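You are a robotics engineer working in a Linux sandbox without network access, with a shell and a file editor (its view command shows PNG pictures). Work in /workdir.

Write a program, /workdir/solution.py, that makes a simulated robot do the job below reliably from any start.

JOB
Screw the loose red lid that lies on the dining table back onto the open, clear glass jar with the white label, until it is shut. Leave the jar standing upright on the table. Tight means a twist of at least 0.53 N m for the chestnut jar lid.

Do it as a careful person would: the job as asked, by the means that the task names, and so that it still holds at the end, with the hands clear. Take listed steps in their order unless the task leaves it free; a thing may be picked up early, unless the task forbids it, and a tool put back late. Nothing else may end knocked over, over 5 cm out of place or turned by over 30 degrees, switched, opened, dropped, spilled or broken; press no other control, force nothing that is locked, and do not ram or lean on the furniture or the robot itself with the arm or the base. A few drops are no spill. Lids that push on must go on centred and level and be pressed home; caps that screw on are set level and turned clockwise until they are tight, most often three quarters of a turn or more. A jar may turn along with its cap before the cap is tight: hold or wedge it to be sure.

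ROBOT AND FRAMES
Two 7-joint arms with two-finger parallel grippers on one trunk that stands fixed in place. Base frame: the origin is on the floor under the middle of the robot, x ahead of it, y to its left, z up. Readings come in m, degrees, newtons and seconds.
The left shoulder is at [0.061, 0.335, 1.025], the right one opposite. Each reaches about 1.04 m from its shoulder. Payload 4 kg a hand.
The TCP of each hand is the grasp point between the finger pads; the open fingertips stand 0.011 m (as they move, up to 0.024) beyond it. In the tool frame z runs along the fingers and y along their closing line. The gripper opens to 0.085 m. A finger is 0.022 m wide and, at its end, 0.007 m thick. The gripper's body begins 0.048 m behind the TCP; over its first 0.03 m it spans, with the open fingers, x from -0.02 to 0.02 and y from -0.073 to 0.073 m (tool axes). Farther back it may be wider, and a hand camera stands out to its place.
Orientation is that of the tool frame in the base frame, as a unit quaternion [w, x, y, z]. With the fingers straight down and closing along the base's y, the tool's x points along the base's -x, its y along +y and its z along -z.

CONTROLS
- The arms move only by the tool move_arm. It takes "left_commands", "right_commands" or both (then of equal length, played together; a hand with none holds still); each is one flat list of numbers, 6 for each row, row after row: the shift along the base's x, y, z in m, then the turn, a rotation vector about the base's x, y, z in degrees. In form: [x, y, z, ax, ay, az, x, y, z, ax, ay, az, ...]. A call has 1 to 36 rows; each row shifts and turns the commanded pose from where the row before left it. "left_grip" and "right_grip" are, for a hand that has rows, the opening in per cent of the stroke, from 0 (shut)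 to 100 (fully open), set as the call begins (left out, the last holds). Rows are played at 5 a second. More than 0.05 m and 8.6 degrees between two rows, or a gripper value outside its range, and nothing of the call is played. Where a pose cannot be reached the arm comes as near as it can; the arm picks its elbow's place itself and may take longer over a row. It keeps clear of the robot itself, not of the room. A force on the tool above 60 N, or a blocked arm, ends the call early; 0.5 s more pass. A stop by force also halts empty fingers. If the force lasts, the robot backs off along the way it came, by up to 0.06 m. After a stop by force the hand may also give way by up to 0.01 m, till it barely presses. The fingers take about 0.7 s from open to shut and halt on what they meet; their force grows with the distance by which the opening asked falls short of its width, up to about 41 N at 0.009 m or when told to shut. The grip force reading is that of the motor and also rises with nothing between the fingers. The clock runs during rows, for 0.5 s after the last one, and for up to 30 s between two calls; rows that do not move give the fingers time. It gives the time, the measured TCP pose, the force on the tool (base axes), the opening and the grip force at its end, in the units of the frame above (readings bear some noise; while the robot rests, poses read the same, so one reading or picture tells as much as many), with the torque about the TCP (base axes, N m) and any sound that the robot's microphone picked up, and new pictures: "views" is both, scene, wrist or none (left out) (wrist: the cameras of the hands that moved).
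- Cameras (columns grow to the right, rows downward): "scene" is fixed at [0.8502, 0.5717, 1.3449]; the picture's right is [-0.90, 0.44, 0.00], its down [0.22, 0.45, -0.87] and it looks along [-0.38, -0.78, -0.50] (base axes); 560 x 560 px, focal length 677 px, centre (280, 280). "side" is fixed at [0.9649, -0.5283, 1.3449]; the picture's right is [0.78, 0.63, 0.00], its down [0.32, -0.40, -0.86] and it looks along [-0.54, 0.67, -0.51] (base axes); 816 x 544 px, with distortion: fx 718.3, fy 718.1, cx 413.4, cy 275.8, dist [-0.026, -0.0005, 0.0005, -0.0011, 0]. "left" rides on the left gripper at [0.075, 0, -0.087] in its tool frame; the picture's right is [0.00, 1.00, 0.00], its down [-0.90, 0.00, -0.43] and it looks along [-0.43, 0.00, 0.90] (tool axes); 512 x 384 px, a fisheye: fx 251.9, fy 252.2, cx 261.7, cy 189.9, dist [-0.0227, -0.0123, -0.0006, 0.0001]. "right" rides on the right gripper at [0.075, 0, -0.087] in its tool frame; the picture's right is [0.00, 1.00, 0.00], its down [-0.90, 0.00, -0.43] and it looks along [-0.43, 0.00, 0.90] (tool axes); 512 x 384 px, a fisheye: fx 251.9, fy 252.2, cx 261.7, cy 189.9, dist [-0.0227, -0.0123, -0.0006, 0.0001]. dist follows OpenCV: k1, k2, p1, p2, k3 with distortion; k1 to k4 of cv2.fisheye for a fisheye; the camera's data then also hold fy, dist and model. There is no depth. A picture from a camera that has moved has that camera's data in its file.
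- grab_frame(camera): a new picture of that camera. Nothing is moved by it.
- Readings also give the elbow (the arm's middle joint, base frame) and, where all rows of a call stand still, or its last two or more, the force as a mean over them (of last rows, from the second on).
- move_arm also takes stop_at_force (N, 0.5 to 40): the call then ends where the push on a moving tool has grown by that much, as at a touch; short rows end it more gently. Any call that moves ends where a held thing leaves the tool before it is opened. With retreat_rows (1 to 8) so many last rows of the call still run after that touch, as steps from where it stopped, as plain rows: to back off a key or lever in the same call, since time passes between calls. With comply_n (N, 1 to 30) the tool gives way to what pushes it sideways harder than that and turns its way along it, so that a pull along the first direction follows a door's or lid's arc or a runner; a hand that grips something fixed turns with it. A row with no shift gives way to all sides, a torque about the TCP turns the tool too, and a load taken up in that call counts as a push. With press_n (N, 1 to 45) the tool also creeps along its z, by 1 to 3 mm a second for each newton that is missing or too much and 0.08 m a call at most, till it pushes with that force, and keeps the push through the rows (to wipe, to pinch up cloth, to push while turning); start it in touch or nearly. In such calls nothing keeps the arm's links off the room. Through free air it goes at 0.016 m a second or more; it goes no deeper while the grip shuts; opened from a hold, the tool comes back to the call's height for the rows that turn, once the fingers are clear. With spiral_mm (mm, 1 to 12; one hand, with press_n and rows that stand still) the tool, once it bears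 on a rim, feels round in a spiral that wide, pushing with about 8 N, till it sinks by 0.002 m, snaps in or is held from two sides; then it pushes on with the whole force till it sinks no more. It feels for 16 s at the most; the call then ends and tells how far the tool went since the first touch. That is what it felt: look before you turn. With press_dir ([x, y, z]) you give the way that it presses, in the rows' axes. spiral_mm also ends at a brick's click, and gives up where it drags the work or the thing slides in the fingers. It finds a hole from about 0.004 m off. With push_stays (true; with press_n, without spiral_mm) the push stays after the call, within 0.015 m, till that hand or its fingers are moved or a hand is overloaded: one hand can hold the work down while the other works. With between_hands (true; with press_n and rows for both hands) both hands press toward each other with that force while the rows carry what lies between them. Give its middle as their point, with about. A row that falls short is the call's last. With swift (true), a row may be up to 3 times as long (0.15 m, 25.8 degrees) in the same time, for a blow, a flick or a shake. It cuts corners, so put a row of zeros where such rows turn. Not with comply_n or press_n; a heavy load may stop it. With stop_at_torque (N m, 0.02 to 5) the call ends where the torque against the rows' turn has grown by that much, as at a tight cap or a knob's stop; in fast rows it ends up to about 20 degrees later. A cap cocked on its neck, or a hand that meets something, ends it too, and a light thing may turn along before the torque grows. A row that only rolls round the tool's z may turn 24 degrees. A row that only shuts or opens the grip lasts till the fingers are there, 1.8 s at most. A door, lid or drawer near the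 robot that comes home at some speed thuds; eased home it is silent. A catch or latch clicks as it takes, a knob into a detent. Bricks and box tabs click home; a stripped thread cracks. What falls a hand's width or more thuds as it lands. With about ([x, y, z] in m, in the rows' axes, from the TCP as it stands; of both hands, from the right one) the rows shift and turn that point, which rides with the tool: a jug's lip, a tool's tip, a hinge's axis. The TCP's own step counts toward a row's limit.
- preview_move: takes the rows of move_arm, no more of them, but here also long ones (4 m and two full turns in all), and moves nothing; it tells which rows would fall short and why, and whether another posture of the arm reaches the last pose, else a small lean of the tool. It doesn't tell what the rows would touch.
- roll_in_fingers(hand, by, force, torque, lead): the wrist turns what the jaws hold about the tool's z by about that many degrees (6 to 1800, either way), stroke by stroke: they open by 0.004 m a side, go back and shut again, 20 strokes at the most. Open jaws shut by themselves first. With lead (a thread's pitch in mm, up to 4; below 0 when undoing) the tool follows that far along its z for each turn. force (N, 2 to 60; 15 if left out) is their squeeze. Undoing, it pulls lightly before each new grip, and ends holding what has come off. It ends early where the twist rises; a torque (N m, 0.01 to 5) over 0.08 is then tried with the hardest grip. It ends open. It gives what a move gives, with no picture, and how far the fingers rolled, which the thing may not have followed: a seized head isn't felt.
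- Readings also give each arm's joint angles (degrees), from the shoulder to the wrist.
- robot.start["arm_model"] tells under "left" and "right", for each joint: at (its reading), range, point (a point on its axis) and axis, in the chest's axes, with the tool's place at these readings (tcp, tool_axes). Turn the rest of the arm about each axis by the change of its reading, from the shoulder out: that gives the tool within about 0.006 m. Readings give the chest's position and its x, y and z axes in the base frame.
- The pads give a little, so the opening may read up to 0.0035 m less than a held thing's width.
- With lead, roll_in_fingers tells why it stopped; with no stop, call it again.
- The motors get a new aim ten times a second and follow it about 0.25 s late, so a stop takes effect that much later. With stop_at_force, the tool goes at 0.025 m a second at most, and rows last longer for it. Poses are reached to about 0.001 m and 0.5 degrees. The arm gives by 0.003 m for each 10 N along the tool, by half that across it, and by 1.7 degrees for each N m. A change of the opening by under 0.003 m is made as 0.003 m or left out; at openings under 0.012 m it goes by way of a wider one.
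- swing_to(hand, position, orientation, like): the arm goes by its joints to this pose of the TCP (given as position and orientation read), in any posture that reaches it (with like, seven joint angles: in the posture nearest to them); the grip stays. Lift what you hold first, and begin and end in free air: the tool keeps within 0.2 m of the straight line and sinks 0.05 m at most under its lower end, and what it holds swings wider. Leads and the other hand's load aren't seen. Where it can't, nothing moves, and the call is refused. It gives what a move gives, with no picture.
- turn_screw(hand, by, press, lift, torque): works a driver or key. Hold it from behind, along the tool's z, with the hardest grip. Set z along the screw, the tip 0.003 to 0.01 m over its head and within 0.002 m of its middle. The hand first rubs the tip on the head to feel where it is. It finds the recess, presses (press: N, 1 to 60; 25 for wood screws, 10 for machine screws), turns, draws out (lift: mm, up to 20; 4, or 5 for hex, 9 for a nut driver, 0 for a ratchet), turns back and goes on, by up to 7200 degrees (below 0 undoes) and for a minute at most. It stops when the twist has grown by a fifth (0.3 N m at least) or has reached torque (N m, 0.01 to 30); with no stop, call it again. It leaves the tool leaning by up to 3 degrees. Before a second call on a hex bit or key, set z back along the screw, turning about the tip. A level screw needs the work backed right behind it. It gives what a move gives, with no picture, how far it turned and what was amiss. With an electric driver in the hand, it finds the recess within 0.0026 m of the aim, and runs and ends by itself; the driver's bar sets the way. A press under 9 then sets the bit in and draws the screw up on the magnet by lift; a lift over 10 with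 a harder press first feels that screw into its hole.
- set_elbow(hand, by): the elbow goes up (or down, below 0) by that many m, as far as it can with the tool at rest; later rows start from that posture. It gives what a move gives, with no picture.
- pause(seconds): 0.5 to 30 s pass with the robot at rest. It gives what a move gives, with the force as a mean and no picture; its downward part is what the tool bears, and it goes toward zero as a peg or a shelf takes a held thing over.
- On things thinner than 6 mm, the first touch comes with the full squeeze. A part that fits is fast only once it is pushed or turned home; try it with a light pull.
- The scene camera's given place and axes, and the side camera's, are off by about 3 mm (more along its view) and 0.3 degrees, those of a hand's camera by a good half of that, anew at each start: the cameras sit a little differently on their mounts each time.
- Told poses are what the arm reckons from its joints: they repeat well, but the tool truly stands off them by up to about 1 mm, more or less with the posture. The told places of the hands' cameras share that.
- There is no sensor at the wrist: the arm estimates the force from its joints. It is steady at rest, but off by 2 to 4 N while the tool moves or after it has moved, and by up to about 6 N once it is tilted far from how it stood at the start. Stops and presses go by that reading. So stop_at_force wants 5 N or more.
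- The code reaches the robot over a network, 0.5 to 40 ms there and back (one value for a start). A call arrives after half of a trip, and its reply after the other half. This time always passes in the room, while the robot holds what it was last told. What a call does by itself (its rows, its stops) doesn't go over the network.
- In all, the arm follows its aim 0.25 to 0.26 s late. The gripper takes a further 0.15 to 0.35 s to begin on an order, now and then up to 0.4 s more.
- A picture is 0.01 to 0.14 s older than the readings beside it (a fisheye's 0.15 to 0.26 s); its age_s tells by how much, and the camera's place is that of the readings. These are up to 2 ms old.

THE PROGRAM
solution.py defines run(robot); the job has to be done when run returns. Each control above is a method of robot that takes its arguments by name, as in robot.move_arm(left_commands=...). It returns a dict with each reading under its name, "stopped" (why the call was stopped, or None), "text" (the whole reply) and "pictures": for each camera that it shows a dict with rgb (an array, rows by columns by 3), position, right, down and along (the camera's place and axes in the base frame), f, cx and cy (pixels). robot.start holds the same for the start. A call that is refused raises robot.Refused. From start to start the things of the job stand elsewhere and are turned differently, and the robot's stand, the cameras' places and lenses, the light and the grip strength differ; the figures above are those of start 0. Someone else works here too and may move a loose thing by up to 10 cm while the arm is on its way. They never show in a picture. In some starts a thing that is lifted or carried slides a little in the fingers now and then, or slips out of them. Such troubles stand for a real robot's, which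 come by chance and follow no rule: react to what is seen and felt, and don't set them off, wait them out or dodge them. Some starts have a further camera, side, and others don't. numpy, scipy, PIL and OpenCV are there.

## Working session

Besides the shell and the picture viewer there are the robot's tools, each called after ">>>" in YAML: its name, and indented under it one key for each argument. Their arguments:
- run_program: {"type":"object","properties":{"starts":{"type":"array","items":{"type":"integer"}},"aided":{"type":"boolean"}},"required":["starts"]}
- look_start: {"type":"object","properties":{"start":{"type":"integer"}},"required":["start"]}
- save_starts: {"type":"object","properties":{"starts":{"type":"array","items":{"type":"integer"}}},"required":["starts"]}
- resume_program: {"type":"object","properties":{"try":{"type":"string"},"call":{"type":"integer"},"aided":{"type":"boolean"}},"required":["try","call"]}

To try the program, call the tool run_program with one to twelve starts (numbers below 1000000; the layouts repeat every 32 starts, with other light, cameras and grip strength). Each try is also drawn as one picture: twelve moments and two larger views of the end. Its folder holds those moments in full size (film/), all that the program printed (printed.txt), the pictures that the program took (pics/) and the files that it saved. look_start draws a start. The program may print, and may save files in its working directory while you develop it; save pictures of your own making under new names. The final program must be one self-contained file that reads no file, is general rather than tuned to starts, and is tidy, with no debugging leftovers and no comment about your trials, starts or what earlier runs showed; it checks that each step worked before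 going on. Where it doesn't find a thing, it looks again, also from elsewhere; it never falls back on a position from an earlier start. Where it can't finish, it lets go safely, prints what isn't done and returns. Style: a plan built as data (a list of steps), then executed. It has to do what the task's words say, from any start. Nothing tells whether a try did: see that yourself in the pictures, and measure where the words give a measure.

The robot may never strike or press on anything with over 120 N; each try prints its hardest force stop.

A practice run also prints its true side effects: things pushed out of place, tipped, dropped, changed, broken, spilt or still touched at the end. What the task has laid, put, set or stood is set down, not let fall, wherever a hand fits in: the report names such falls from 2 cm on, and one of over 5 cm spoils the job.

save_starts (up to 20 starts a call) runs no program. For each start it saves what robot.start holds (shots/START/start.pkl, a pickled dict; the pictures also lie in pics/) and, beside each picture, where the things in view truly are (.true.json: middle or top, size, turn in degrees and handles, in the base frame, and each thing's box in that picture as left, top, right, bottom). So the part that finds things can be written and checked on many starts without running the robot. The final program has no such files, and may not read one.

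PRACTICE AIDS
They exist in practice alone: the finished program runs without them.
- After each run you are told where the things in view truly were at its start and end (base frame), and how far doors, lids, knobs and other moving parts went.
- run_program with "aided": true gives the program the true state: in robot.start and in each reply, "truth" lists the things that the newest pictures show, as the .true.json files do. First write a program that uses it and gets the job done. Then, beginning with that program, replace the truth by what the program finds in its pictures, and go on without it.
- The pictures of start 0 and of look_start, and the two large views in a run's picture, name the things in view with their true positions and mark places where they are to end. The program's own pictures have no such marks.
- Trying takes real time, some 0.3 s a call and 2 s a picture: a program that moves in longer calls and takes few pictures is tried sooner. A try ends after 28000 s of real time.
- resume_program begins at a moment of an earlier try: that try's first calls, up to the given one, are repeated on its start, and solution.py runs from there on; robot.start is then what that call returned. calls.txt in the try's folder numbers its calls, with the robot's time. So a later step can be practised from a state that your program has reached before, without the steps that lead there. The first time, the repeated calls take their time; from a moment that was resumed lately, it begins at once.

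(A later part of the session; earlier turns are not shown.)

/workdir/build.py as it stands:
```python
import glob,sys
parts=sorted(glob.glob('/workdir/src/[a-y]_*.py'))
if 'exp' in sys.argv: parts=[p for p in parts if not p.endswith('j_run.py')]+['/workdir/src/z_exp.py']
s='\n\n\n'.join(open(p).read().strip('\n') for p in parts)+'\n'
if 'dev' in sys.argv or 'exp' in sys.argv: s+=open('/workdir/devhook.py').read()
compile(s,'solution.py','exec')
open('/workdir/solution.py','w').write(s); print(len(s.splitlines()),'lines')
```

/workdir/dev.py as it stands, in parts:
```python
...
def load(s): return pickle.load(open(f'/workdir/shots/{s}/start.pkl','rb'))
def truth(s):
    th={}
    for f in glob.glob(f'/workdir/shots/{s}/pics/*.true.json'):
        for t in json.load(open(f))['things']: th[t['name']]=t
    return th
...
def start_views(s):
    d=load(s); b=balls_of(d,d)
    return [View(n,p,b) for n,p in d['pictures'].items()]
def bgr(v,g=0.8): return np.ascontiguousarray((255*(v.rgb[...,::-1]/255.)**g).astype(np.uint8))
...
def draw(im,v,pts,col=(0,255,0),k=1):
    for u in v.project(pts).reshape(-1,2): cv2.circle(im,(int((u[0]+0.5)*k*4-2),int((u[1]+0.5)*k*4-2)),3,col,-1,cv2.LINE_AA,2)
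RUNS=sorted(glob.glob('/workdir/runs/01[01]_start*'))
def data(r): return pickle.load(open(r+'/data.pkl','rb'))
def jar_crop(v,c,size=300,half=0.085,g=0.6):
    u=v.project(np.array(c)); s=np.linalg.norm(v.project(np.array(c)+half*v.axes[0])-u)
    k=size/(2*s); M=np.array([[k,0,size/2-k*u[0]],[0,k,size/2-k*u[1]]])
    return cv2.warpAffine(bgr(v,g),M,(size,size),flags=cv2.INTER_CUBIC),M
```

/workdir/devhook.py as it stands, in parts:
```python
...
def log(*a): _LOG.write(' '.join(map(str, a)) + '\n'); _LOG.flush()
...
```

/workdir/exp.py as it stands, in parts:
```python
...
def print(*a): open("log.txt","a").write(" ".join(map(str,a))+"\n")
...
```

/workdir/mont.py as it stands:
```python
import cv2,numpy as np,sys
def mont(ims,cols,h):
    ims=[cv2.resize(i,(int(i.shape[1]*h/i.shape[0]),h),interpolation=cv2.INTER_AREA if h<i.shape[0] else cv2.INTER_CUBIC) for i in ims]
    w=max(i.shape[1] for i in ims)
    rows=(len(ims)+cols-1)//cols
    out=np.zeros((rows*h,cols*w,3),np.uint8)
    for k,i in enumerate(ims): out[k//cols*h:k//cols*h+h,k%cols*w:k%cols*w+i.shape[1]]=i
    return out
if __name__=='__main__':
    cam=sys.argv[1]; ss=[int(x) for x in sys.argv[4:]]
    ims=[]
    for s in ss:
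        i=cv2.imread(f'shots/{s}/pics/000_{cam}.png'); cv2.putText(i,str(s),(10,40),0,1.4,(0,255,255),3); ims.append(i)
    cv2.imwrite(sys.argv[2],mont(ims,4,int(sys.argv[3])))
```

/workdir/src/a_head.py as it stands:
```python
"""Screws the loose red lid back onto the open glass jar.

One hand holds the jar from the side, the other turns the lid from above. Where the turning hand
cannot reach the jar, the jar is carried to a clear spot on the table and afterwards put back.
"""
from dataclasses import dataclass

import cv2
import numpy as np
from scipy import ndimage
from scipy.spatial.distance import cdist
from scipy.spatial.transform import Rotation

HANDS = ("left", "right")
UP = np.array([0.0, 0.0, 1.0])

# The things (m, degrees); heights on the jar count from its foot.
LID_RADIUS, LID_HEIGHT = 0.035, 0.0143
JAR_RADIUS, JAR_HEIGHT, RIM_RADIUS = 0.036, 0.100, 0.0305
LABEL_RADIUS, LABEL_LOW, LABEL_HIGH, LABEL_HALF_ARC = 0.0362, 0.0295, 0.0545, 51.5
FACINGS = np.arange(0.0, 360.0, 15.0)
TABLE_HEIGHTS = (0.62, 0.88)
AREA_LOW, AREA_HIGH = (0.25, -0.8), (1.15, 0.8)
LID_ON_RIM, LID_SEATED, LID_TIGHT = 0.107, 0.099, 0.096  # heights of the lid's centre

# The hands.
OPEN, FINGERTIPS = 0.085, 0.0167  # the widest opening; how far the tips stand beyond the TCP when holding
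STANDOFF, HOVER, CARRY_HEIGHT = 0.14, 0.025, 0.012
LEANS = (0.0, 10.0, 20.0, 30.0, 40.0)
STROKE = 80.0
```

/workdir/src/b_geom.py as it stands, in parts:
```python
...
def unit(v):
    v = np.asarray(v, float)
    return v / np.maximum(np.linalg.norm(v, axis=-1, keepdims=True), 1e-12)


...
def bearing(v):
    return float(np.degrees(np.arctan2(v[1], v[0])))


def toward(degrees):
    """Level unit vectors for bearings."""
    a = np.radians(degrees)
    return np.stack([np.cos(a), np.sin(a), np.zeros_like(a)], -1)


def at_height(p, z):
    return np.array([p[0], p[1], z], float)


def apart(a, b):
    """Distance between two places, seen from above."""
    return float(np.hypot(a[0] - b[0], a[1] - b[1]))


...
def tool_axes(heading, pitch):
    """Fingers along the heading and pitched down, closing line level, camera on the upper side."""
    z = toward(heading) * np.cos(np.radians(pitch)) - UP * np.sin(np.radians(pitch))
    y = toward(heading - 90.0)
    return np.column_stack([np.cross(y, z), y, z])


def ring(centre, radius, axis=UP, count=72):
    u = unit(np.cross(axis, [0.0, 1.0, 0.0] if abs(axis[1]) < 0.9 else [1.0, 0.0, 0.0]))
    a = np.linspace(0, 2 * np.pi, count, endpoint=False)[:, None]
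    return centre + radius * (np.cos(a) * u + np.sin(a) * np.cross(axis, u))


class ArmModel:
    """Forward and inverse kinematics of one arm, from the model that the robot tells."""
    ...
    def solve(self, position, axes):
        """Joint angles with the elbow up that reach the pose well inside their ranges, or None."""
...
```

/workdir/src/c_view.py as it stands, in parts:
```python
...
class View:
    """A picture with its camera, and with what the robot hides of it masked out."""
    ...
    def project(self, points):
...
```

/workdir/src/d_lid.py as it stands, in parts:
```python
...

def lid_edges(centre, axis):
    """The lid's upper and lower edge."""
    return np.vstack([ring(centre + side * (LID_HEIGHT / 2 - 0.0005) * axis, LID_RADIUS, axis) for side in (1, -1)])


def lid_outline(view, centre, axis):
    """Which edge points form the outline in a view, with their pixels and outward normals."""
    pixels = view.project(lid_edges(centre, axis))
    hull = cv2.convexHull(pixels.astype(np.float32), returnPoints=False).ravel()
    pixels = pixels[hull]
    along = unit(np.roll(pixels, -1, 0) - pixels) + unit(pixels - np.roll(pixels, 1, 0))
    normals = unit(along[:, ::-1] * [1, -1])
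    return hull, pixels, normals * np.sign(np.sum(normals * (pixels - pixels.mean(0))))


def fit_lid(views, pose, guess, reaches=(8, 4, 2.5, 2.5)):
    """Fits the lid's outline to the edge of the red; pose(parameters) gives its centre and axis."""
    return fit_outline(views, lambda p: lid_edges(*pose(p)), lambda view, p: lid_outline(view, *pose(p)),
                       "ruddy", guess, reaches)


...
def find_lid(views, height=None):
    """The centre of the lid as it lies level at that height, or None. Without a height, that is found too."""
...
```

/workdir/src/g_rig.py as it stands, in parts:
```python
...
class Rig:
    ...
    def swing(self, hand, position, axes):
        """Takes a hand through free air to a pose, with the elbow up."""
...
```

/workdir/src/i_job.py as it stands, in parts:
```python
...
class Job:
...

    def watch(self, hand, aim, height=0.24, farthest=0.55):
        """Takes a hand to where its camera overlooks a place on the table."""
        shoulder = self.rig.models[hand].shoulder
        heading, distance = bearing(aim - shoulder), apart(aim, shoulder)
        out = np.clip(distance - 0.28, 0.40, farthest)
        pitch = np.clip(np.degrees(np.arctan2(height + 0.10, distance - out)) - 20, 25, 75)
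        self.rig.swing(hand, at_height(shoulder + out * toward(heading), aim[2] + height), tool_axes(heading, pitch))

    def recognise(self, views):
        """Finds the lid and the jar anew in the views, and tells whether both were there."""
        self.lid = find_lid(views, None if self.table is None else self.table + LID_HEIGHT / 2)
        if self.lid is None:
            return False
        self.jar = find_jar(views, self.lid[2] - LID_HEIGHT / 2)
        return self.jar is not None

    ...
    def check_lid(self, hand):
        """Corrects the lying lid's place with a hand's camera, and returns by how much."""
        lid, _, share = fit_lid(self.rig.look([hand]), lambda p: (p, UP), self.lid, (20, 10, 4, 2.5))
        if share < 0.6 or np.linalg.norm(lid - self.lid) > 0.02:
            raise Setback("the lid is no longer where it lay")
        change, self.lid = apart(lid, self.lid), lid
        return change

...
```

```bash
cd /workdir && python3 - <<'E'
from dev import *
st=load(0); M=ArmModel(st,'right'); print(M.range.T)
for z in (0.99,1.1):
  for pitch in (20,25,30,35,40,50,60,75):
    print(z,pitch,[ (o, None if (q:=M.solve(at_height(M.shoulder+o*toward(10.),z),tool_axes(10.,pitch))) is None else (int(q[3]),int(q[5]))) for o in (0.4,0.45,0.5,0.55,0.6,0.65)])
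E
cat runs/012_start11/log.txt | cut -c1-260
```

```text
[[-175. -126. -175.    2. -175. -117. -175.]
 [ 175.  126.  175.  145.  175.  117.  175.]]
0.99 20 [(0.4, None), (0.45, None), (0.5, None), (0.55, None), (0.6, (131, -50)), (0.65, (122, -45))]
0.99 25 [(0.4, None), (0.45, None), (0.5, None), (0.55, (137, -44)), (0.6, (128, -39)), (0.65, (119, -34))]
0.99 30 [(0.4, None), (0.45, None), (0.5, None), (0.55, (133, -32)), (0.6, (125, -28)), (0.65, (116, -23))]
0.99 35 [(0.4, None), (0.45, None), (0.5, (137, -24)), (0.55, (129, -21)), (0.6, (121, -17)), (0.65, (112, -13))]
0.99 40 [(0.4, None), (0.45, None), (0.5, (133, -12)), (0.55, (125, -10)), (0.6, (116, -7)), (0.65, (107, -3))]
0.99 50 [(0.4, (137, 6)), (0.45, (130, 6)), (0.5, (123, 7)), (0.55, (115, 9)), (0.6, (106, 12)), (0.65, (97, 16))]
0.99 60 [(0.4, (127, 23)), (0.45, (120, 23)), (0.5, (113, 25)), (0.55, (104, 27)), (0.6, (95, 30)), (0.65, (85, 35))]
0.99 75 [(0.4, (113, 45)), (0.45, (105, 47)), (0.5, (96, 49)), (0.55, (87, 52)), (0.6, (76, 57)), (0.65, (63, 62))]
1.1 20 [(0.4, None), (0.45, None), (0.5, None), (0.55, (132, -28)), (0.6, (124, -26)), (0.65, (115, -24))]
1.1 25 [(0.4, None), (0.45, None), (0.5, (134, -18)), (0.55, (127, -17)), (0.6, (120, -16)), (0.65, (111, -13))]
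1.1 30 [(0.4, None), (0.45, (136, -5)), (0.5, (130, -7)), (0.55, (123, -7)), (0.6, (115, -5)), (0.65, (107, -3))]
1.1 35 [(0.4, (136, 7)), (0.45, (131, 4)), (0.5, (125, 2)), (0.55, (118, 2)), (0.6, (110, 4)), (0.65, (102, 6))]
1.1 40 [(0.4, (131, 16)), (0.45, (126, 13)), (0.5, (120, 12)), (0.55, (113, 12)), (0.6, (105, 13)), (0.65, (96, 15))]
1.1 50 [(0.4, (121, 32)), (0.45, (116, 30)), (0.5, (109, 29)), (0.55, (102, 30)), (0.6, (94, 32)), (0.65, (85, 34))]
1.1 60 [(0.4, (111, 46)), (0.45, (105, 45)), (0.5, (98, 46)), (0.55, (90, 47)), (0.6, (81, 49)), (0.65, (71, 53))]
1.1 75 [(0.4, (97, 66)), (0.45, (90, 67)), (0.5, (81, 68)), (0.55, (71, 71)), (0.6, (60, 76)), (0.65, (45, 82))]
> survey
= recognise True jar Jar(foot=array([ 0.4917, -0.5276,  0.7492]), facing=np.float64(-38.37882339823051)) lid [ 0.5006 -0.4002  0.7564]
  #1 t9.8 swing   r p[ 0.4442 -0.4485  0.9888] hd-16.4 pt61.0 rl0.0 F[ 0.5  0.1 -1.1] T[ 0.12 -0.18  0.11] w0.0852 q[ -5.  -0.  12. 127.  -1.  25.   2.]   jar [0.492, -0.528, 0.8] y141 t0 | jar lid [0.5, -0.4, 0.757] y-90 t0
  #2 t10.9 move_   d[-0.4  0.   0.4  0.  -0.1 -0. ] n3 r p[ 0.4433 -0.4484  0.9898] hd-16.5 pt61.0 rl0.0 F[ 0.4  0.1 -1.2] T[ 0.22 -0.14  0.03] w0.0852   jar [0.492, -0.528, 0.8] y141 t0 | jar lid [0.5, -0.4, 0.757] y-90 t0
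  #3 t18.5 swing   l p[ 0.3264 -0.1507  0.9893] hd-61.7 pt25.1 rl0.2 F[-1.  -5.9 -0.5] T[ 0.2  -0.17  0.35] w0.0852 q[ 58.  22.  -2. 137.   2. -44.   0.]   jar [0.492, -0.528, 0.8] y141 t0 | jar lid [0.5, -0.4, 0.757] y-90 t0
  #4 t19.6 move_   d[-0.2  0.6 -0.1 -0.  -0.2  0.1] n3 l p[ 0.3262 -0.1493  0.9888] hd-61.4 pt24.8 rl-0.2 F[-0.9 -6.2 -0.4] T[ 0.18 -0.21  0.36] w0.0852   jar [0.492, -0.528, 0.8] y141 t0 | jar lid [0.5, -0.4, 0.757] y-90 t0
  #5 t19.6 grab_ {'camera': 'scene'}    jar [0.492, -0.528, 0.8] y141 t0 | jar lid [0.5, -0.4, 0.757] y-90 t0
  #6 t19.6 grab_ {'camera': 'right'}    jar [0.492, -0.528, 0.8] y141 t0 | jar lid [0.5, -0.4, 0.757] y-90 t0
  #7 t19.6 grab_ {'camera': 'left'}    jar [0.492, -0.528, 0.8] y141 t0 | jar lid [0.5, -0.4, 0.757] y-90 t0
  #8 t19.6 grab_ {'camera': 'side'}    jar [0.492, -0.528, 0.8] y141 t0 | jar lid [0.5, -0.4, 0.757] y-90 t0
= recognise True jar Jar(foot=array([ 0.4918, -0.5278,  0.7493]), facing=np.float64(-37.44389556637282)) lid [ 0.5012 -0.3997  0.7564]
> put_lid_aside right [ 0.58   -0.455   0.7564]
> take_lid right (0.0, 10.0, 20.0, 30.0, 40.0)
  #9 t24.5 move_   d[ 57.7  48.5 -80.4  13.4  25.9 -21.3] n7 r p[ 0.5005 -0.3997  0.9086] hd-38.3 pt89.9 rl-0.0 F[-1.2  0.  -0.7] T[-0.01 -0.08  0.21] w0.0852   jar [0.492, -0.528, 0.8] y141 t0 | jar lid [0.5, -0.4, 0.757] y-90 t0
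  #10 t25.6 move_   d[  0.7   0.  -20.1   0.    0.1  -0. ] n3 r p[ 0.5012 -0.3999  0.8895] hd-38.3 pt89.9 rl-0.0 F[-1.3 -1.  -1.3] T[ 0.16 -0.15  0.22] w0.0852   jar [0.492, -0.528, 0.8] y141 t0 | jar lid [0.5, -0.4, 0.757] y-90 t0
  #11 t25.6 grab_ {'camera': 'right'}    jar [0.492, -0.528, 0.8] y141 t0 | jar lid [0.5, -0.4, 0.757] y-90 t0
= check_lid 0.0013692392044211152 jar Jar(foot=array([ 0.4918, -0.5278,  0.7493]), facing=np.float64(-37.44389556637282)) lid [ 0.5    -0.4004  0.755 ]
  #12 t27.4 move_   d[ -1.2  -0.5 -92.4   0.    0.1  -0. ] n6 r p[ 0.5004 -0.3999  0.7964] hd-38.3 pt89.9 rl-0.0 F[-1.6 -0.1 -0.9] T[ 0.04 -0.16  0.12] w0.0852   jar [0.492, -0.528, 0.8] y141 t0 | jar lid [0.5, -0.4, 0.757] y-90 t0
  #13 t27.4 grab_ {'camera': 'right'}    jar [0.492, -0.528, 0.8] y141 t0 | jar lid [0.5, -0.4, 0.757] y-90 t0
= check_lid 0.00045008780730788423 jar Jar(foot=array([ 0.4918, -0.5278,  0.7493]), facing=np.float64(-37.44389556637282)) lid [ 0.5002 -0.4008  0.7571]
  #14 t29.0 move_   d[ -0.2  -0.9 -27.2   0.    0.1  -0. ] n5 r p[ 0.5003 -0.4011  0.7693] hd-38.3 pt89.9 rl-0.0 F[-0.5 -0.2 -0.5] T[ 0.18 -0.06  0.05] w0.0852   jar [0.492, -0.528, 0.8] y141 t0 | jar lid [0.5, -0.4, 0.757] y-90 t0
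  #15 t30.6 move_ {'right_grip': 0}  d[0. 0. 0. 0. 0. 0.] n1 r p[ 0.5003 -0.4013  0.7695] hd-38.3 pt90.1 rl0.1 F[-0.8  0.3 -0.9] T[ 0.04 -0.18 -0.06] w0.0688   jar [0.492, -0.528, 0.8] y141 t0 | jar lid [0.5, -0.4, 0.757] y-90 t0
> carry right lid [ 0.0798 -0.0542  0.    ]
  #16 t31.7 move_   d[ 0.  0. 12.  0.  0.  0.] n3 r p[ 0.5    -0.401   0.7819] hd-38.3 pt90.1 rl0.1 F[-1.1 -0.5 -1. ] T[ 0.05 -0.25  0.14] w0.0688   jar [0.492, -0.528, 0.8] y141 t0 | jar lid [0.499, -0.4, 0.77] y-90 t0
  #17 t34.1 move_   d[ 80.1 -54.5  -0.4   0.    0.    0. ] n9 r p[ 0.5803 -0.4558  0.7809] hd-38.3 pt90.1 rl0.1 F[-2.1 -0.1 -1.3] T[-0.06 -0.07  0.05] w0.0688   jar [0.492, -0.528, 0.8] y141 t0 | jar lid [0.58, -0.455, 0.769] y-90 t0
  #18 t35.6 move_ {'stop_at_force': 10}  d[  0.    0.  -11.4   0.    0.    0. ] n5 r p[ 0.5803 -0.4559  0.7693] hd-38.3 pt90.1 rl0.1 F[-1.9  0.6 -0.1] T[-0.02 -0.24  0.23] w0.0688   jar [0.492, -0.528, 0.8] y141 t0 | jar lid [0.58, -0.455, 0.757] y-90 t0
  #19 t36.7 move_ {'right_grip': 100}  d[0. 0. 0. 0. 0. 0.] n1 r p[ 0.5803 -0.4559  0.7693] hd-38.3 pt90.2 rl0.2 F[-1.8  0.6 -0.1] T[-0.01 -0.22  0.23] w0.0852   jar [0.492, -0.528, 0.8] y141 t0 | jar lid [0.58, -0.455, 0.757] y-90 t0
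  #20 t38.0 move_   d[ 0.  0. 50.  0.  0.  0.] n4 r p[ 0.5797 -0.4556  0.8197] hd-38.3 pt90.1 rl0.1 F[-2.5  0.  -1.1] T[ 0.04 -0.22 -0.1 ] w0.0852   jar [0.492, -0.528, 0.8] y141 t0 | jar lid [0.58, -0.455, 0.757] y-90 t0
  #21 t38.0 grab_ {'camera': 'right'}    jar [0.492, -0.528, 0.8] y141 t0 | jar lid [0.58, -0.455, 0.757] y-90 t0
= check_lid 0.0006971669594546548 jar Jar(foot=array([ 0.4918, -0.5278,  0.7493]), facing=np.float64(-37.44389556637282)) lid [ 0.5796 -0.4556  0.7562]
> stand_by right
  #22 t39.8 move_   d[ 0.   0.  99.6  0.   0.   0. ] n6 r p[ 0.5799 -0.456   0.9189] hd-38.3 pt90.1 rl0.1 F[-0.9  0.5 -0.8] T[ 0.2  -0.05  0.22] w0.0852   jar [0.492, -0.528, 0.8] y141 t0 | jar lid [0.58, -0.455, 0.757] y-90 t0
  #23 t42.8 swing   r p[ 0.4252 -0.4982  0.9896] hd-24.0 pt58.2 rl0.0 F[ 0.3 -0.2 -1.8] T[ 0.05 -0.23  0.12] w0.0852 q[-22.  -1.   4. 129.  -2.  20.   3.]   jar [0.492, -0.528, 0.8] y141 t0 | jar lid [0.58, -0.455, 0.757] y-90 t0
  #24 t44.0 move_   d[ 0.3 -0.1 -0.3 -0.1 -0.2 -0. ] n3 r p[ 0.4258 -0.4981  0.9893] hd-24.0 pt57.8 rl-0.2 F[ 0.6 -0.8 -1.9] T[ 0.13 -0.03  0.06] w0.0852   jar [0.492, -0.528, 0.8] y141 t0 | jar lid [0.58, -0.455, 0.757] y-90 t0
> take_jar left -63.601143270338575
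  #25 t46.5 move_   d[ 104.3 -254.9  -79.5  -13.2   -6.7   -2.2] n10 l p[ 0.4295 -0.4044  0.9097] hd-63.7 pt10.3 rl0.0 F[-1.3 -5.6 -0.3] T[-0.16 -0.1   0.49] w0.0852   jar [0.492, -0.528, 0.8] y141 t0 | jar lid [0.58, -0.455, 0.757] y-90 t0
  #26 t48.0 move_   d[  1.    0.1 -89.1  -0.3  -0.1   0.1] n5 l p[ 0.4313 -0.4048  0.821 ] hd-63.7 pt10.1 rl0.2 F[ 0.6 -6.1  0.7] T[0.18 0.04 0.19] w0.0852   jar [0.492, -0.528, 0.8] y141 t0 | jar lid [0.58, -0.455, 0.757] y-90 t0
  #27 t48.0 grab_ {'camera': 'left'}    jar [0.492, -0.528, 0.8] y141 t0 | jar lid [0.58, -0.455, 0.757] y-90 t0
= check_jar 0.001712314905604082 jar Jar(foot=array([ 0.4928, -0.5292,  0.7493]), facing=np.float64(-37.294347656079395)) lid [ 0.5796 -0.4556  0.7562]
  #28 t50.0 move_   d[ 28.7 -58.3 -11.7  -0.   -0.2   0.1] n7 l p[ 0.4592 -0.4634  0.8093] hd-63.8 pt9.6 rl-0.3 F[-1.  -6.4 -0.9] T[-0.1  -0.16  0.3 ] w0.0852   jar [0.492, -0.528, 0.8] y141 t0 | jar lid [0.58, -0.455, 0.757] y-90 t0
  #29 t50.0 grab_ {'camera': 'left'}    jar [0.492, -0.528, 0.8] y141 t0 | jar lid [0.58, -0.455, 0.757] y-90 t0
= check_jar 0.0007051215324420432 jar Jar(foot=array([ 0.4922, -0.5296,  0.7493]), facing=np.float64(-36.9670537681327)) lid [ 0.5796 -0.4556  0.7562]
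  #30 t51.2 move_   d[  6.8 -13.3  -2.6   0.2   0.4   0.2] n3 l p[ 0.4658 -0.4767  0.8069] hd-63.2 pt10.0 rl0.2 F[-0.4 -6.5  0.5] T[ 0.04 -0.15  0.19] w0.0852   jar [0.492, -0.528, 0.8] y141 t0 | jar lid [0.58, -0.455, 0.757] y-90 t0
  #31 t53.3 move_   d[ 26.4 -52.9 -10.6   0.1  -0.2  -0.4] n8 l p[ 0.4925 -0.5294  0.7959] hd-63.7 pt9.9 rl0.2 F[-1.8 -5.6 -1.2] T[-0.25 -0.14  0.41] w0.0852   jar [0.492, -0.528, 0.8] y141 t0 | jar lid [0.58, -0.455, 0.757] y-90 t0
  #32 t55.2 move_ {'left_grip': 0}  d[0. 0. 0. 0. 0. 0.] n1 l p[ 0.4923 -0.5289  0.7958] hd-63.6 pt10.2 rl0.1 F[-1.6 -6.3 -0.1] T[ 0.01 -0.21  0.43] w0.0676   jar [0.492, -0.528, 0.8] y141 t0 | jar lid [0.58, -0.455, 0.757] y-90 t0
  #33 t57.6 move_   d[ 33.2  35.8 -30.9  22.6  23.9 -38.5] n9 r p[ 0.4585 -0.462   0.9581] hd-63.3 pt89.7 rl0.2 F[-0.6 -0.2 -0.2] T[ 0.06 -0.02  0.21] w0.0852   jar [0.492, -0.528, 0.8] y141 t0 | jar lid [0.58, -0.455, 0.757] y-90 t0
  #34 t58.7 move_   d[ 0.4 -0.5  0.2  0.4 -0.1 -0.3] n3 r p[ 0.4594 -0.4632  0.9582] hd-63.8 pt90.2 rl-0.0 F[-0.5  0.6 -0.6] T[-0.07  0.12  0.2 ] w0.0852   jar [0.492, -0.528, 0.8] y141 t0 | jar lid [0.58, -0.455, 0.757] y-90 t0
  #35 t58.7 grab_ {'camera': 'right'}    jar [0.492, -0.528, 0.8] y141 t0 | jar lid [0.58, -0.455, 0.757] y-90 t0
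  #36 t60.1 move_   d[ 15.1 -30.6 -39.9  -0.2  -0.    0.2] n4 r p[ 0.4742 -0.4935  0.9184] hd-63.8 pt90.2 rl-0.0 F[-1.1  0.3 -0.4] T[ 0.1  -0.1   0.12] w0.0852   jar [0.492, -0.528, 0.8] y141 t0 | jar lid [0.58, -0.455, 0.757] y-90 t0
  #37 t60.1 grab_ {'camera': 'right'}    jar [0.492, -0.528, 0.8] y141 t0 | jar lid [0.58, -0.455, 0.757] y-90 t0
  #38 t61.5 move_   d[ 18.  -36.1  -0.1  -0.2  -0.    0.2] n4 r p[ 0.4918 -0.5299  0.9181] hd-63.8 pt90.2 rl-0.0 F[-1.1  0.7 -0.9] T[-0.2   0.01  0.19] w0.0852   jar [0.492, -0.528, 0.8] y141 t0 | jar lid [0.58, -0.455, 0.757] y-90 t0
  #39 t61.5 grab_ {'camera': 'right'}    jar [0.492, -0.528, 0.8] y141 t0 | jar lid [0.58, -0.455, 0.757] y-90 t0
  #40 t62.7 move_   d[  0.4   0.3 -24.8  -0.2  -0.    0.2] n3 r p[ 0.4919 -0.5294  0.894 ] hd-63.2 pt89.7 rl0.2 F[ 0.2  1.  -1.3] T[-0.16  0.09  0.06] w0.0852   jar [0.492, -0.528, 0.8] y141 t0 | jar lid [0.58, -0.455, 0.757] y-90 t0
  #41 t62.7 grab_ {'camera': 'right'}    jar [0.492, -0.528, 0.8] y141 t0 | jar lid [0.58, -0.455, 0.757] y-90 t0
  #42 t64.0 move_   d[ -4.2 -36.   -0.7   0.4  -0.1  -0.4] n4 r p[ 0.4879 -0.5655  0.8931] hd-63.8 pt90.2 rl-0.0 F[-0.1  1.2 -0.8] T[-0.17 -0.07  0.11] w0.0852   jar [0.492, -0.528, 0.8] y141 t0 | jar lid [0.58, -0.455, 0.757] y-90 t0
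  #43 t64.0 grab_ {'camera': 'right'}    jar [0.492, -0.528, 0.8] y141 t0 | jar lid [0.58, -0.455, 0.757] y-90 t0
  #44 t65.6 move_   d[-76.1  40.6  15.2  -0.2  -0.    0.2] n5 r p[ 0.4122 -0.5252  0.9086] hd-63.8 pt89.9 rl-0.1 F[-0.2  1.  -0.9] T[-0.02 -0.13  0.13] w0.0852   jar [0.492, -0.528, 0.8] y141 t0 | jar lid [0.58, -0.455, 0.757] y-90 t0
  #45 t65.6 grab_ {'camera': 'right'}    jar [0.492, -0.528, 0.8] y141 t0 | jar lid [0.58, -0.455, 0.757] y-90 t0
  #46 t67.0 move_   d[ -9.5 -48.9 -10.3   0.1   0.1   0.2] n4 r p[ 0.4028 -0.5743  0.8983] hd-63.8 pt90.1 rl-0.1 F[-1.2  0.2 -1. ] T[ 0.02 -0.08  0.17] w0.0852   jar [0.492, -0.528, 0.8] y141 t0 | jar lid [0.58, -0.455, 0.757] y-90 t0
  #47 t67.0 grab_ {'camera': 'right'}    jar [0.492, -0.528, 0.8] y141 t0 | jar lid [0.58, -0.455, 0.757] y-90 t0
  #48 t67.0 grab_ {'camera': 'left'}    jar [0.492, -0.528, 0.8] y141 t0 | jar lid [0.58, -0.455, 0.757] y-90 t0
```

```bash
cd /workdir && python3 - <<'E'
s=open('src/i_job.py').read()
a=s.index("    def watch("); b=s.index("    def recognise")
s=s[:a]+'''    def watch(self, hand, aim, farthest=0.56):
        """Takes a hand to where its camera overlooks a place on the table."""
        model = self.rig.models[hand]
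        heading, distance = bearing(aim - model.shoulder), apart(aim, model.shoulder)
        out = np.clip(distance - 0.28, 0.42, farthest)
        position = at_height(model.shoulder + out * toward(heading), aim[2] + 0.26)
        pitch = np.clip(np.degrees(np.arctan2(0.36, distance - out)) - 20, 25, 75)
        while pitch < 75 and model.solve(position, tool_axes(heading, pitch - 3)) is None:
            pitch += 5
        self.rig.swing(hand, position, tool_axes(heading, pitch))

'''+s[b:]
open('src/i_job.py','w').write(s)
E
python3 build.py exp
```

```text
925 lines
```

>>> run_program:
  starts: [1,24,36,41,55,62]
  aided: true

```text
start 1: the program ran to its end; ended at 29 s after 13 calls; force stops 0; side effects: none; picture: runs/013_start1/film.png
truly, at the start (base frame, m): chestnut jar middle [0.831, 0.093, 0.8], turned 61.0 degrees
truly, at the end (base frame, m): chestnut jar middle [0.831, 0.093, 0.8], turned 61.0 degrees; chestnut jar lid middle [0.707, 0.071, 0.757], turned -45.0 degrees; cartridge lock lever middle [0.851, 0.254, 0.808], slid to 0.0 (shut 0.0, open 0.024); table stove knob middle [0.902, 0.209, 0.798], turned to 0.0 degrees (shut 0.0, open 140.0); side dish middle [0.969, 0.078, 0.762], turned -45.0 degrees; tea cup middle [1.071, 0.174, 0.781], turned -45.0 degrees; table gas stove middle [0.919, 0.396, 0.806], turned -45.0 degrees; cartridge cover middle [1.013, 0.319, 0.842], turned to -0.0 degrees (shut 0.0, open 110.0); brass bowl middle [1.096, -0.007, 0.778], turned -45.0 degrees; noodle pot middle [0.886, 0.43, 0.902], turned -45.0 degrees
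truly, parts that move: cartridge lock lever slides from 0 (shut) to 24 (open) mm: 0 at the start, 0 to 0 on the way, 0 at the end; table stove knob turns from 0 (shut) to 140 (open) degrees: 0 at the start, 0 to 0 on the way, 0 at the end; cartridge cover turns from 0 (shut) to 110 (open) degrees: -0 at the start, -0 to -0 on the way, -0 at the end
, line 822, in put_lid_aside
    self.take_lid(hand, jar_balls(self.jar.foot), LEANS)
    ~~~~~~~~~~~~~^^^^^^^^^^^^^^^^^^^^^^^^^^^^^^^^^^^^^^^
  File "solution.py", line 912, in g
    try: r = f(self, *a, **k)
             ~^^^^^^^^^^^^^^^
  File "solution.py", line 814, in take_lid
    if self.check_lid(hand) < 0.003:
       ~~~~~~~~~~~~~~^^^^^^
  File "solution.py", line 912, in g
    try: r = f(self, *a, **k)
             ~^^^^^^^^^^^^^^^
  File "solution.py", line 741, in check_lid
    raise Setback("the lid is no longer where it lay")
<run_path>.Setback: the lid is no longer where it lay

start 24: the program ran to its end; ended at 28 s after 13 calls; force stops 0; side effects: none; picture: runs/013_start24/film.png
truly, at the start (base frame, m): chestnut jar middle [0.856, -0.294, 0.8], turned -120.0 degrees; chestnut jar lid middle [0.672, 0.036, 0.757], turned -45.0 degrees
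truly, at the end (base frame, m): chestnut jar middle [0.856, -0.294, 0.8], turned -120.0 degrees; chestnut jar lid middle [0.672, 0.036, 0.757], turned -45.0 degrees; cartridge lock lever middle [0.816, 0.218, 0.808], slid to 0.0 (shut 0.0, open 0.024); table stove knob middle [0.867, 0.174, 0.798], turned to 0.0 degrees (shut 0.0, open 140.0); side dish middle [0.933, 0.043, 0.762], turned -45.0 degrees; tea cup middle [1.036, 0.138, 0.781], turned -45.0 degrees; table gas stove middle [0.884, 0.361, 0.806], turned -45.0 degrees; cartridge cover middle [0.977, 0.284, 0.842], turned to -0.0 degrees (shut 0.0, open 110.0); brass bowl middle [1.061, -0.042, 0.778], turned -45.0 degrees; noodle pot middle [0.851, 0.394, 0.902], turned -45.0 degrees
truly, parts that move: cartridge lock lever slides from 0 (shut) to 24 (open) mm: 0 at the start, 0 to 0 on the way, 0 at the end; table stove knob turns from 0 (shut) to 140 (open) degrees: 0 at the start, 0 to 0 on the way, 0 at the end; cartridge cover turns from 0 (shut) to 110 (open) degrees: -0 at the start, -0 to -0 on the way, -0 at the end
, line 822, in put_lid_aside
    self.take_lid(hand, jar_balls(self.jar.foot), LEANS)
    ~~~~~~~~~~~~~^^^^^^^^^^^^^^^^^^^^^^^^^^^^^^^^^^^^^^^
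  File "solution.py", line 912, in g
    try: r = f(self, *a, **k)
             ~^^^^^^^^^^^^^^^
  File "solution.py", line 814, in take_lid
    if self.check_lid(hand) < 0.003:
       ~~~~~~~~~~~~~~^^^^^^
  File "solution.py", line 912, in g
    try: r = f(self, *a, **k)
             ~^^^^^^^^^^^^^^^
  File "solution.py", line 741, in check_lid
    raise Setback("the lid is no longer where it lay")
<run_path>.Setback: the lid is no longer where it lay

start 36: the program ran to its end; ended at 27 s after 13 calls; force stops 0; side effects: none; picture: runs/013_start36/film.png
truly, at the start (base frame, m): chestnut jar middle [0.932, -0.063, 0.8], turned -58.0 degrees; chestnut jar lid middle [0.672, 0.106, 0.757], turned -45.0 degrees
truly, at the end (base frame, m): chestnut jar middle [0.932, -0.063, 0.8], turned -58.0 degrees; chestnut jar lid middle [0.672, 0.106, 0.757], turned -45.0 degrees; cartridge lock lever middle [0.816, 0.289, 0.808], slid to 0.0 (shut 0.0, open 0.024); table stove knob middle [0.866, 0.245, 0.798], turned to 0.0 degrees (shut 0.0, open 140.0); side dish middle [0.933, 0.114, 0.762], turned -45.0 degrees; tea cup middle [1.036, 0.209, 0.781], turned -45.0 degrees; table gas stove middle [0.884, 0.432, 0.806], turned -45.0 degrees; cartridge cover middle [0.977, 0.355, 0.842], turned to -0.0 degrees (shut 0.0, open 110.0); brass bowl middle [1.061, 0.029, 0.778], turned -45.0 degrees; noodle pot middle [0.851, 0.465, 0.902], turned -45.0 degrees
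truly, parts that move: cartridge lock lever slides from 0 (shut) to 24 (open) mm: 0 at the start, 0 to 0 on the way, 0 at the end; table stove knob turns from 0 (shut) to 140 (open) degrees: 0 at the start, 0 to 0 on the way, 0 at the end; cartridge cover turns from 0 (shut) to 110 (open) degrees: -0 at the start, -0 to -0 on the way, -0 at the end
, line 822, in put_lid_aside
    self.take_lid(hand, jar_balls(self.jar.foot), LEANS)
    ~~~~~~~~~~~~~^^^^^^^^^^^^^^^^^^^^^^^^^^^^^^^^^^^^^^^
  File "solution.py", line 912, in g
    try: r = f(self, *a, **k)
             ~^^^^^^^^^^^^^^^
  File "solution.py", line 814, in take_lid
    if self.check_lid(hand) < 0.003:
       ~~~~~~~~~~~~~~^^^^^^
  File "solution.py", line 912, in g
    try: r = f(self, *a, **k)
             ~^^^^^^^^^^^^^^^
  File "solution.py", line 741, in check_lid
    raise Setback("the lid is no longer where it lay")
<run_path>.Setback: the lid is no longer where it lay

start 41: the program ran to its end; ended at 92 s after 60 calls; force stops 0; side effects: nut jar was pushed out of place; nut jar is still touched; picture: runs/013_start41/film.png
truly, at the start (base frame, m): chestnut jar middle [0.962, -0.25, 0.8], turned 67.0 degrees; chestnut jar lid middle [0.707, 0.071, 0.757], turned -45.0 degrees
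truly, at the end (base frame, m): chestnut jar middle [0.689, 0.059, 0.8], turned 99.0 degrees; chestnut jar lid middle [0.73, 0.159, 0.757], turned -45.0 degrees; cartridge lock lever middle [0.851, 0.254, 0.808], slid to 0.0 (shut 0.0, open 0.024); table stove knob middle [0.902, 0.209, 0.798], turned to 0.0 degrees (shut 0.0, open 140.0); side dish middle [0.969, 0.078, 0.762], turned -45.0 degrees; noodle pot middle [0.886, 0.43, 0.902], turned -45.0 degrees; table gas stove middle [0.919, 0.396, 0.806], turned -45.0 degrees; tea cup middle [1.071, 0.174, 0.781], turned -45.0 degrees; brass bowl middle [1.096, -0.007, 0.778], turned -45.0 degrees; cartridge cover middle [1.013, 0.319, 0.842], turned to -0.0 degrees (shut 0.0, open 110.0); gas cartridge middle [1.022, 0.329, 0.799], turned -45.0 degrees
truly, parts that move: cartridge lock lever slides from 0 (shut) to 24 (open) mm: 0 at the start, 0 to 0 on the way, 0 at the end; table stove knob turns from 0 (shut) to 140 (open) degrees: 0 at the start, 0 to 0 on the way, 0 at the end; cartridge cover turns from 0 (shut) to 110 (open) degrees: -0 at the start, -0 to -0 on the way, -0 at the end

start 55: the program ran to its end; ended at 85 s after 57 calls; force stops 0; side effects: nut jar was pushed out of place; nut jar is still touched; picture: runs/013_start55/film.png
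truly, at the start (base frame, m): chestnut jar middle [0.885, -0.174, 0.8], turned 26.0 degrees; chestnut jar lid middle [0.778, 0.071, 0.757], turned -45.0 degrees
truly, at the end (base frame, m): chestnut jar middle [0.7, 0.102, 0.8], turned 51.0 degrees; chestnut jar lid middle [0.595, 0.19, 0.757], turned -45.0 degrees; cartridge lock lever middle [0.922, 0.254, 0.808], slid to 0.0 (shut 0.0, open 0.024); table stove knob middle [0.973, 0.209, 0.798], turned to 0.0 degrees (shut 0.0, open 140.0); side dish middle [1.039, 0.078, 0.762], turned -45.0 degrees; noodle pot middle [0.957, 0.43, 0.902], turned -45.0 degrees; table gas stove middle [0.99, 0.396, 0.806], turned -45.0 degrees; cartridge cover middle [1.083, 0.319, 0.842], turned to -0.0 degrees (shut 0.0, open 110.0); tea cup middle [1.142, 0.174, 0.781], turned -45.0 degrees
truly, parts that move: cartridge lock lever slides from 0 (shut) to 24 (open) mm: 0 at the start, 0 to 0 on the way, 0 at the end; table stove knob turns from 0 (shut) to 140 (open) degrees: 0 at the start, 0 to 0 on the way, 0 at the end; cartridge cover turns from 0 (shut) to 110 (open) degrees: -0 at the start, -0 to -0 on the way, -0 at the end

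start 62: the program ran to its end; ended at 71 s after 48 calls; force stops 0; side effects: nut jar is still touched; picture: runs/013_start62/film.png
truly, at the start (base frame, m): chestnut jar middle [0.616, -0.35, 0.8], turned -64.0 degrees; chestnut jar lid middle [0.55, 0.05, 0.757], turned -90.0 degrees; soup bowl middle [0.76, -0.44, 0.781], turned -90.0 degrees
truly, at the end (base frame, m): chestnut jar middle [0.616, -0.35, 0.8], turned -64.0 degrees; chestnut jar lid middle [0.654, -0.2, 0.757], turned -90.0 degrees; brass bowl middle [0.77, -0.28, 0.778], turned -90.0 degrees; soup bowl middle [0.76, -0.44, 0.781], turned -90.0 degrees; side dish middle [0.74, -0.13, 0.762], turned -90.0 degrees; table soy sauce bottle middle [0.89, -0.27, 0.824], turned -90.0 degrees; long spoon middle [0.79, -0.55, 0.753], turned -90.0 degrees; steel chopstick middle [0.79, -0.595, 0.752], turned -90.0 degrees; lid middle [0.89, -0.27, 0.893], turned -90.0 degrees; steel chopstick middle [0.79, -0.61, 0.752], turned -90.0 degrees; water jug middle [0.909, -0.482, 0.825], turned -150.0 degrees; tea cup middle [0.88, -0.135, 0.781], turned -90.0 degrees; honey biscuit middle [0.726, -0.69, 0.756], turned -90.0 degrees; honey biscuit middle [0.778, -0.69, 0.756], turned -90.0 degrees; table stove knob middle [0.786, 0.01, 0.798], turned to 0.0 degrees (shut 0.0, open 140.0); honey biscuit middle [0.83, -0.69, 0.756], turned -90.0 degrees
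truly, parts that move: table stove knob turns from 0 (shut) to 140 (open) degrees: 0 at the start, 0 to 0 on the way, 0 at the end; cartridge lock lever slides from 0 (shut) to 24 (open) mm: 0 at the start, 0 to 0 on the way, 0 at the end; cartridge cover turns from 0 (shut) to 110 (open) degrees: -0 at the start, -0 to -0 on the way, -0 at the end
```

```bash
cd /workdir
python3 - <<'E'
from dev import *
ims=[]
for s in (1,24,36):
    D=data(f'runs/013_start{s}')
    for e in D[-2:]:
        v=View(e['cam'],e['pic'],e['balls']); c=np.array(e['truth']['chestnut jar lid']['centre'])
        p,h,sh=fit_lid([v],lambda p:(p,UP),c,(20,10,4,2.5)); print(s,p-c,h,sh)
        im=bgr(v,1); im[v.open<0.5]//=2; draw(im,v,lid_edges(p,UP)[::3]); ims.append(im)
cv2.imwrite('view/a.png',mont(ims,2,384))
E
grep -h "check_lid\|recognise" runs/013_start{1,24,36}/log.txt | cut -c1-200
```

```text
1 [-0.0031  0.0005 -0.0094] 71 0.9594594594594594
1 [-0.0058  0.0027 -0.0094] 44 0.5945945945945946
24 [-0.0022  0.0003 -0.0061] 68 0.918918918918919
24 [-0.0058  0.0016 -0.0072] 44 0.5945945945945946
36 [-0.0046  0.0027 -0.0043] 66 0.8918918918918919
36 [-0.0061  0.0034 -0.0043] 43 0.581081081081081
= recognise False jar None lid [0.708  0.0684 0.76  ]
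= recognise True jar Jar(foot=array([0.8312, 0.0905, 0.7523]), facing=np.float64(-118.29598986205383)) lid [0.7075 0.0686 0.7594]
= check_lid 0.004700517169620364 jar Jar(foot=array([0.8312, 0.0905, 0.7523]), facing=np.float64(-118.29598986205383)) lid [0.7039 0.0715 0.7476]
!! check_lid the lid is no longer where it lay
= recognise True jar Jar(foot=array([ 0.8552, -0.2947,  0.7506]), facing=np.float64(59.26126586237689)) lid [0.6707 0.0349 0.7578]
= recognise True jar Jar(foot=array([ 0.8552, -0.2942,  0.7507]), facing=np.float64(59.294499875226364)) lid [0.6708 0.0351 0.7579]
= check_lid 0.0015534041456696306 jar Jar(foot=array([ 0.8552, -0.2942,  0.7507]), facing=np.float64(59.294499875226364)) lid [0.6698 0.0363 0.7509]
!! check_lid the lid is no longer where it lay
= recognise True jar Jar(foot=array([ 0.9323, -0.0657,  0.7508]), facing=np.float64(123.09497430229413)) lid [0.671  0.1045 0.758 ]
= recognise True jar Jar(foot=array([ 0.9328, -0.0653,  0.7512]), facing=np.float64(123.64257661499653)) lid [0.6716 0.1051 0.7583]
= check_lid 0.005516832118880941 jar Jar(foot=array([ 0.9328, -0.0653,  0.7512]), facing=np.float64(123.64257661499653)) lid [0.6674 0.1087 0.7527]
!! check_lid the lid is no longer where it lay
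```

View /workdir/view/a.png

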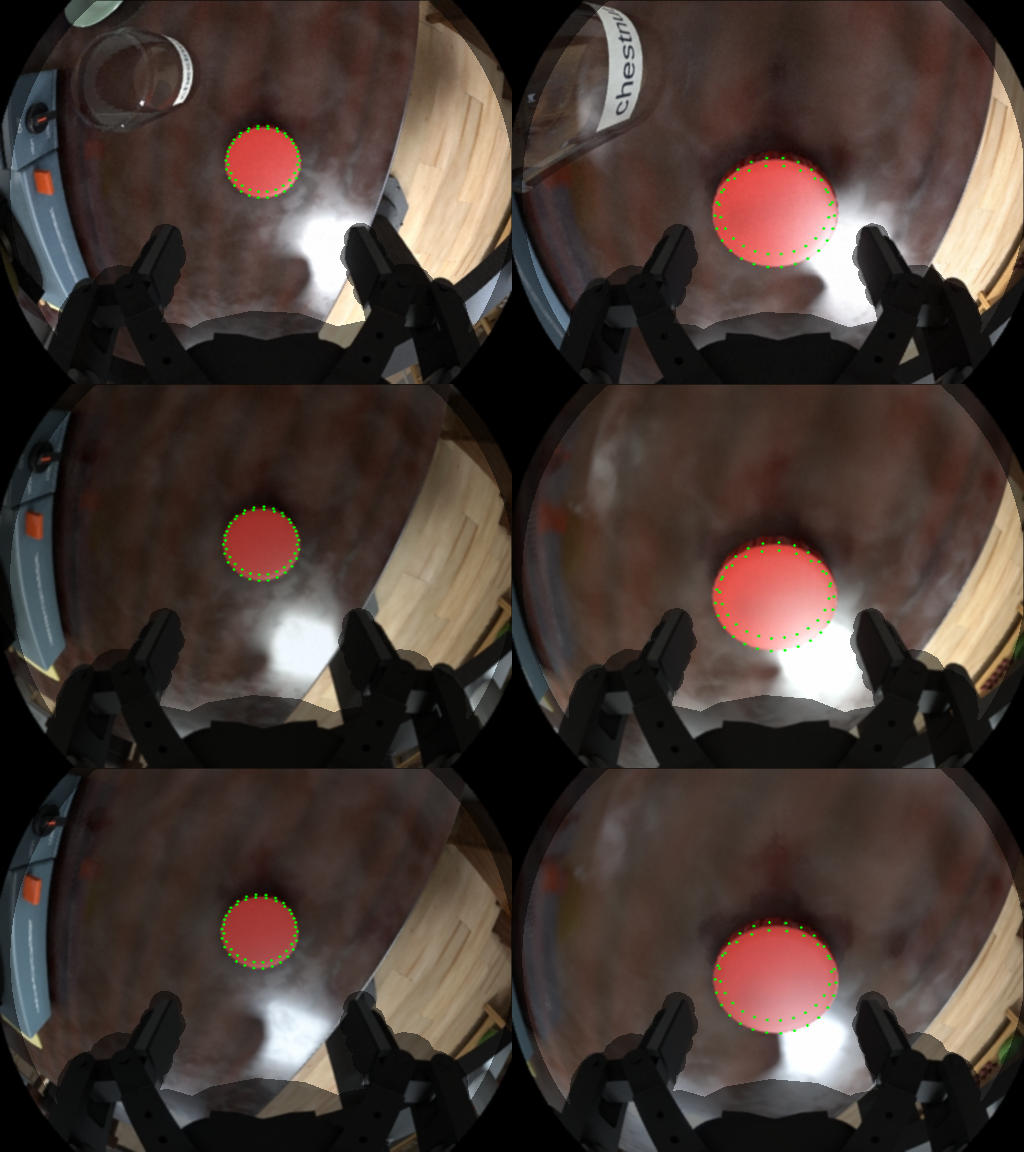

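```bash
cd /workdir && python3 - <<'E'
s=open('src/d_lid.py').read()
a=s.index("def lid_edges"); b=s.index("def fit_lid")
s=s[:a]+'''def lid_edges(centre, axis):
    """Points on the lid's upper edge, then as many on its lower edge."""
    return np.vstack([ring(centre + LID_HEIGHT / 2 * axis, LID_FACE_RADIUS, axis),
                      ring(centre - LID_HEIGHT / 2 * axis, LID_RADIUS, axis)])


def lid_outline(view, centre, axis):
    """Which edge points show in a view, with their pixels and outward normals."""
    points = lid_edges(centre, axis)
    pixels = view.project(points).reshape(2, -1, 2)
    normals = unit((np.roll(pixels, -1, 1) - np.roll(pixels, 1, 1))[..., ::-1] * [1, -1])
    normals *= np.sign(np.sum(normals[0] * (pixels[0] - pixels[0].mean(0))))
    wall = np.sum(normals[1] * (pixels[1] - pixels[0]), 1)
    shown = np.flatnonzero(np.r_[(wall < 2) | (wall > 5), wall >= 2])
    return shown, pixels.reshape(-1, 2)[shown], normals.reshape(-1, 2)[shown]


'''+s[b:]
open('src/d_lid.py','w').write(s)
s=open('src/a_head.py').read()
s=s.replace("LID_RADIUS, LID_HEIGHT = 0.035, 0.0143","LID_RADIUS, LID_FACE_RADIUS, LID_HEIGHT = 0.035, 0.034, 0.0143")
open('src/a_head.py','w').write(s)
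E
cat > t7.py <<'E'
from dev import *
import dev
items=[]
for r in sorted(glob.glob('runs/01[23]_start*'))+RUNS:
    for e in data(r):
        if e['tag'] in ('check_lid','l1','l2'):
            items.append((r[5:],View(e['cam'],e['pic'],e['balls']),at_height(e['truth']['chestnut jar lid']['centre'],0.7572)))
for R in (0.033,0.0335,0.034,0.0345):
    dev.LID_FACE_RADIUS=R; E=[]
    for n,v,c in items:
        p,h,sh=fit_lid([v],lambda p:(p,UP),c+np.random.normal(0,0.002,3),(10,5,2.5,2.5)); E.append([*((p-c)*1e3),(p-c)@unit(c-v.position)*1e3,np.linalg.norm(c-v.position),sh])
    E=np.array(E); near=E[:,4]<0.17
    print(R,'near',E[near].mean(0),E[near].std(0),'far',E[~near].mean(0),E[~near].std(0),E[:,5].min())
for s in range(32):
    vs=start_views(s); t=truth(s).get('chestnut jar lid'); l=find_lid(vs); l2=find_lid([v for v in vs if v.name!='side'])
    print(s,None if l is None else np.round((l[2]-0.7572)*1e3),None if l2 is None else np.round((l2[2]-0.7572)*1e3),end=' | ')
E
python3 t7.py
```

```text
0.033 near [ 1.9393 -0.2001  4.3389 -5.2463  0.1519  0.6773] [1.0988 2.9008 2.0326 2.2284 0.0104 0.0735] far [ 1.8386 -0.0091  5.6734 -5.8787  0.2319  0.9022] [2.5875 1.5357 5.1948 5.3283 0.018  0.094 ] 0.5638297872340425
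0.0335 near [ 1.2534  0.0502  2.7962 -3.4834  0.1519  0.7271] [0.88   2.4957 1.7983 1.8867 0.0104 0.0724] far [ 1.7302  0.0272  3.4005 -3.6243  0.2319  0.9346] [2.7017 1.5192 4.5135 4.704  0.018  0.0787] 0.5913978494623656
0.034 near [ 0.4093  0.3493  0.9914 -1.4233  0.1519  0.8567] [0.7901 2.1072 1.8129 1.9207 0.0104 0.0861] far [ 1.8678 -0.0459  1.5786 -1.8804  0.2319  0.9369] [2.6032 1.565  3.2906 3.4974 0.018  0.0822] 0.6923076923076923
0.0345 near [-0.3628  0.6572 -0.7207  0.5189  0.1519  0.935 ] [0.8519 1.7732 1.9501 2.1161 0.0104 0.0704] far [ 1.5477  0.0973 -1.2607  0.9761  0.2319  0.9714] [2.4734 1.5356 2.9341 3.1041 0.018  0.0526] 0.7865168539325843
0 -2.0 -5.0 | 1 3.0 4.0 | 2 3.0 6.0 | 3 -2.0 2.0 | 4 2.0 2.0 | 5 -5.0 -3.0 | 6 9.0 None | 7 -1.0 -3.0 | 8 4.0 2.0 | 9 -1.0 -1.0 | 10 1.0 0.0 | 11 -1.0 -7.0 | 12 -3.0 -3.0 | 13 -2.0 -3.0 | 14 1.0 -0.0 | 15 1.0 -1.0 | 16 -0.0 -3.0 | 17 -1.0 -2.0 | 18 -1.0 -5.0 | 19 -3.0 3.0 | 20 5.0 3.0 | 21 2.0 -2.0 | 22 1.0 -1.0 | 23 -4.0 -4.0 | 24 1.0 0.0 | 25 -0.0 -1.0 | 26 2.0 -6.0 | 27 -1.0 0.0 | 28 -2.0 -7.0 | 29 -2.0 -4.0 | 30 3.0 6.0 | 31 -0.0 -2.0 | 
```

```bash
cd /workdir && sed -i 's/0.035, 0.034, 0.0143/0.035, 0.0345, 0.0143/' src/a_head.py && sed -i 's/self.lid, (20, 10, 4, 2.5))/self.lid, (10, 5, 2.5, 2.5))/' src/i_job.py && cat > t8.py <<'E'
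from dev import *
import sys
ims=[]
for r in sys.argv[1:]:
    for e in data('runs/'+r):
        if e['tag'] in ('top0','top1','top3','top5','top6'):
            v=View(e['cam'],e['pic'],e['balls']); c=np.array(e['truth']['chestnut jar']['centre'])
            im,M=jar_crop(v,c+0.025*UP,360,0.07)
            cv2.putText(im,r[9:]+e['tag'],(5,20),0,0.6,(0,255,255),1); ims.append(im)
cv2.imwrite('view/a.png',mont(ims,5,360))
E
python3 t8.py 012_start11 013_start41 013_start55 013_start62
```

```text
(no output)
```

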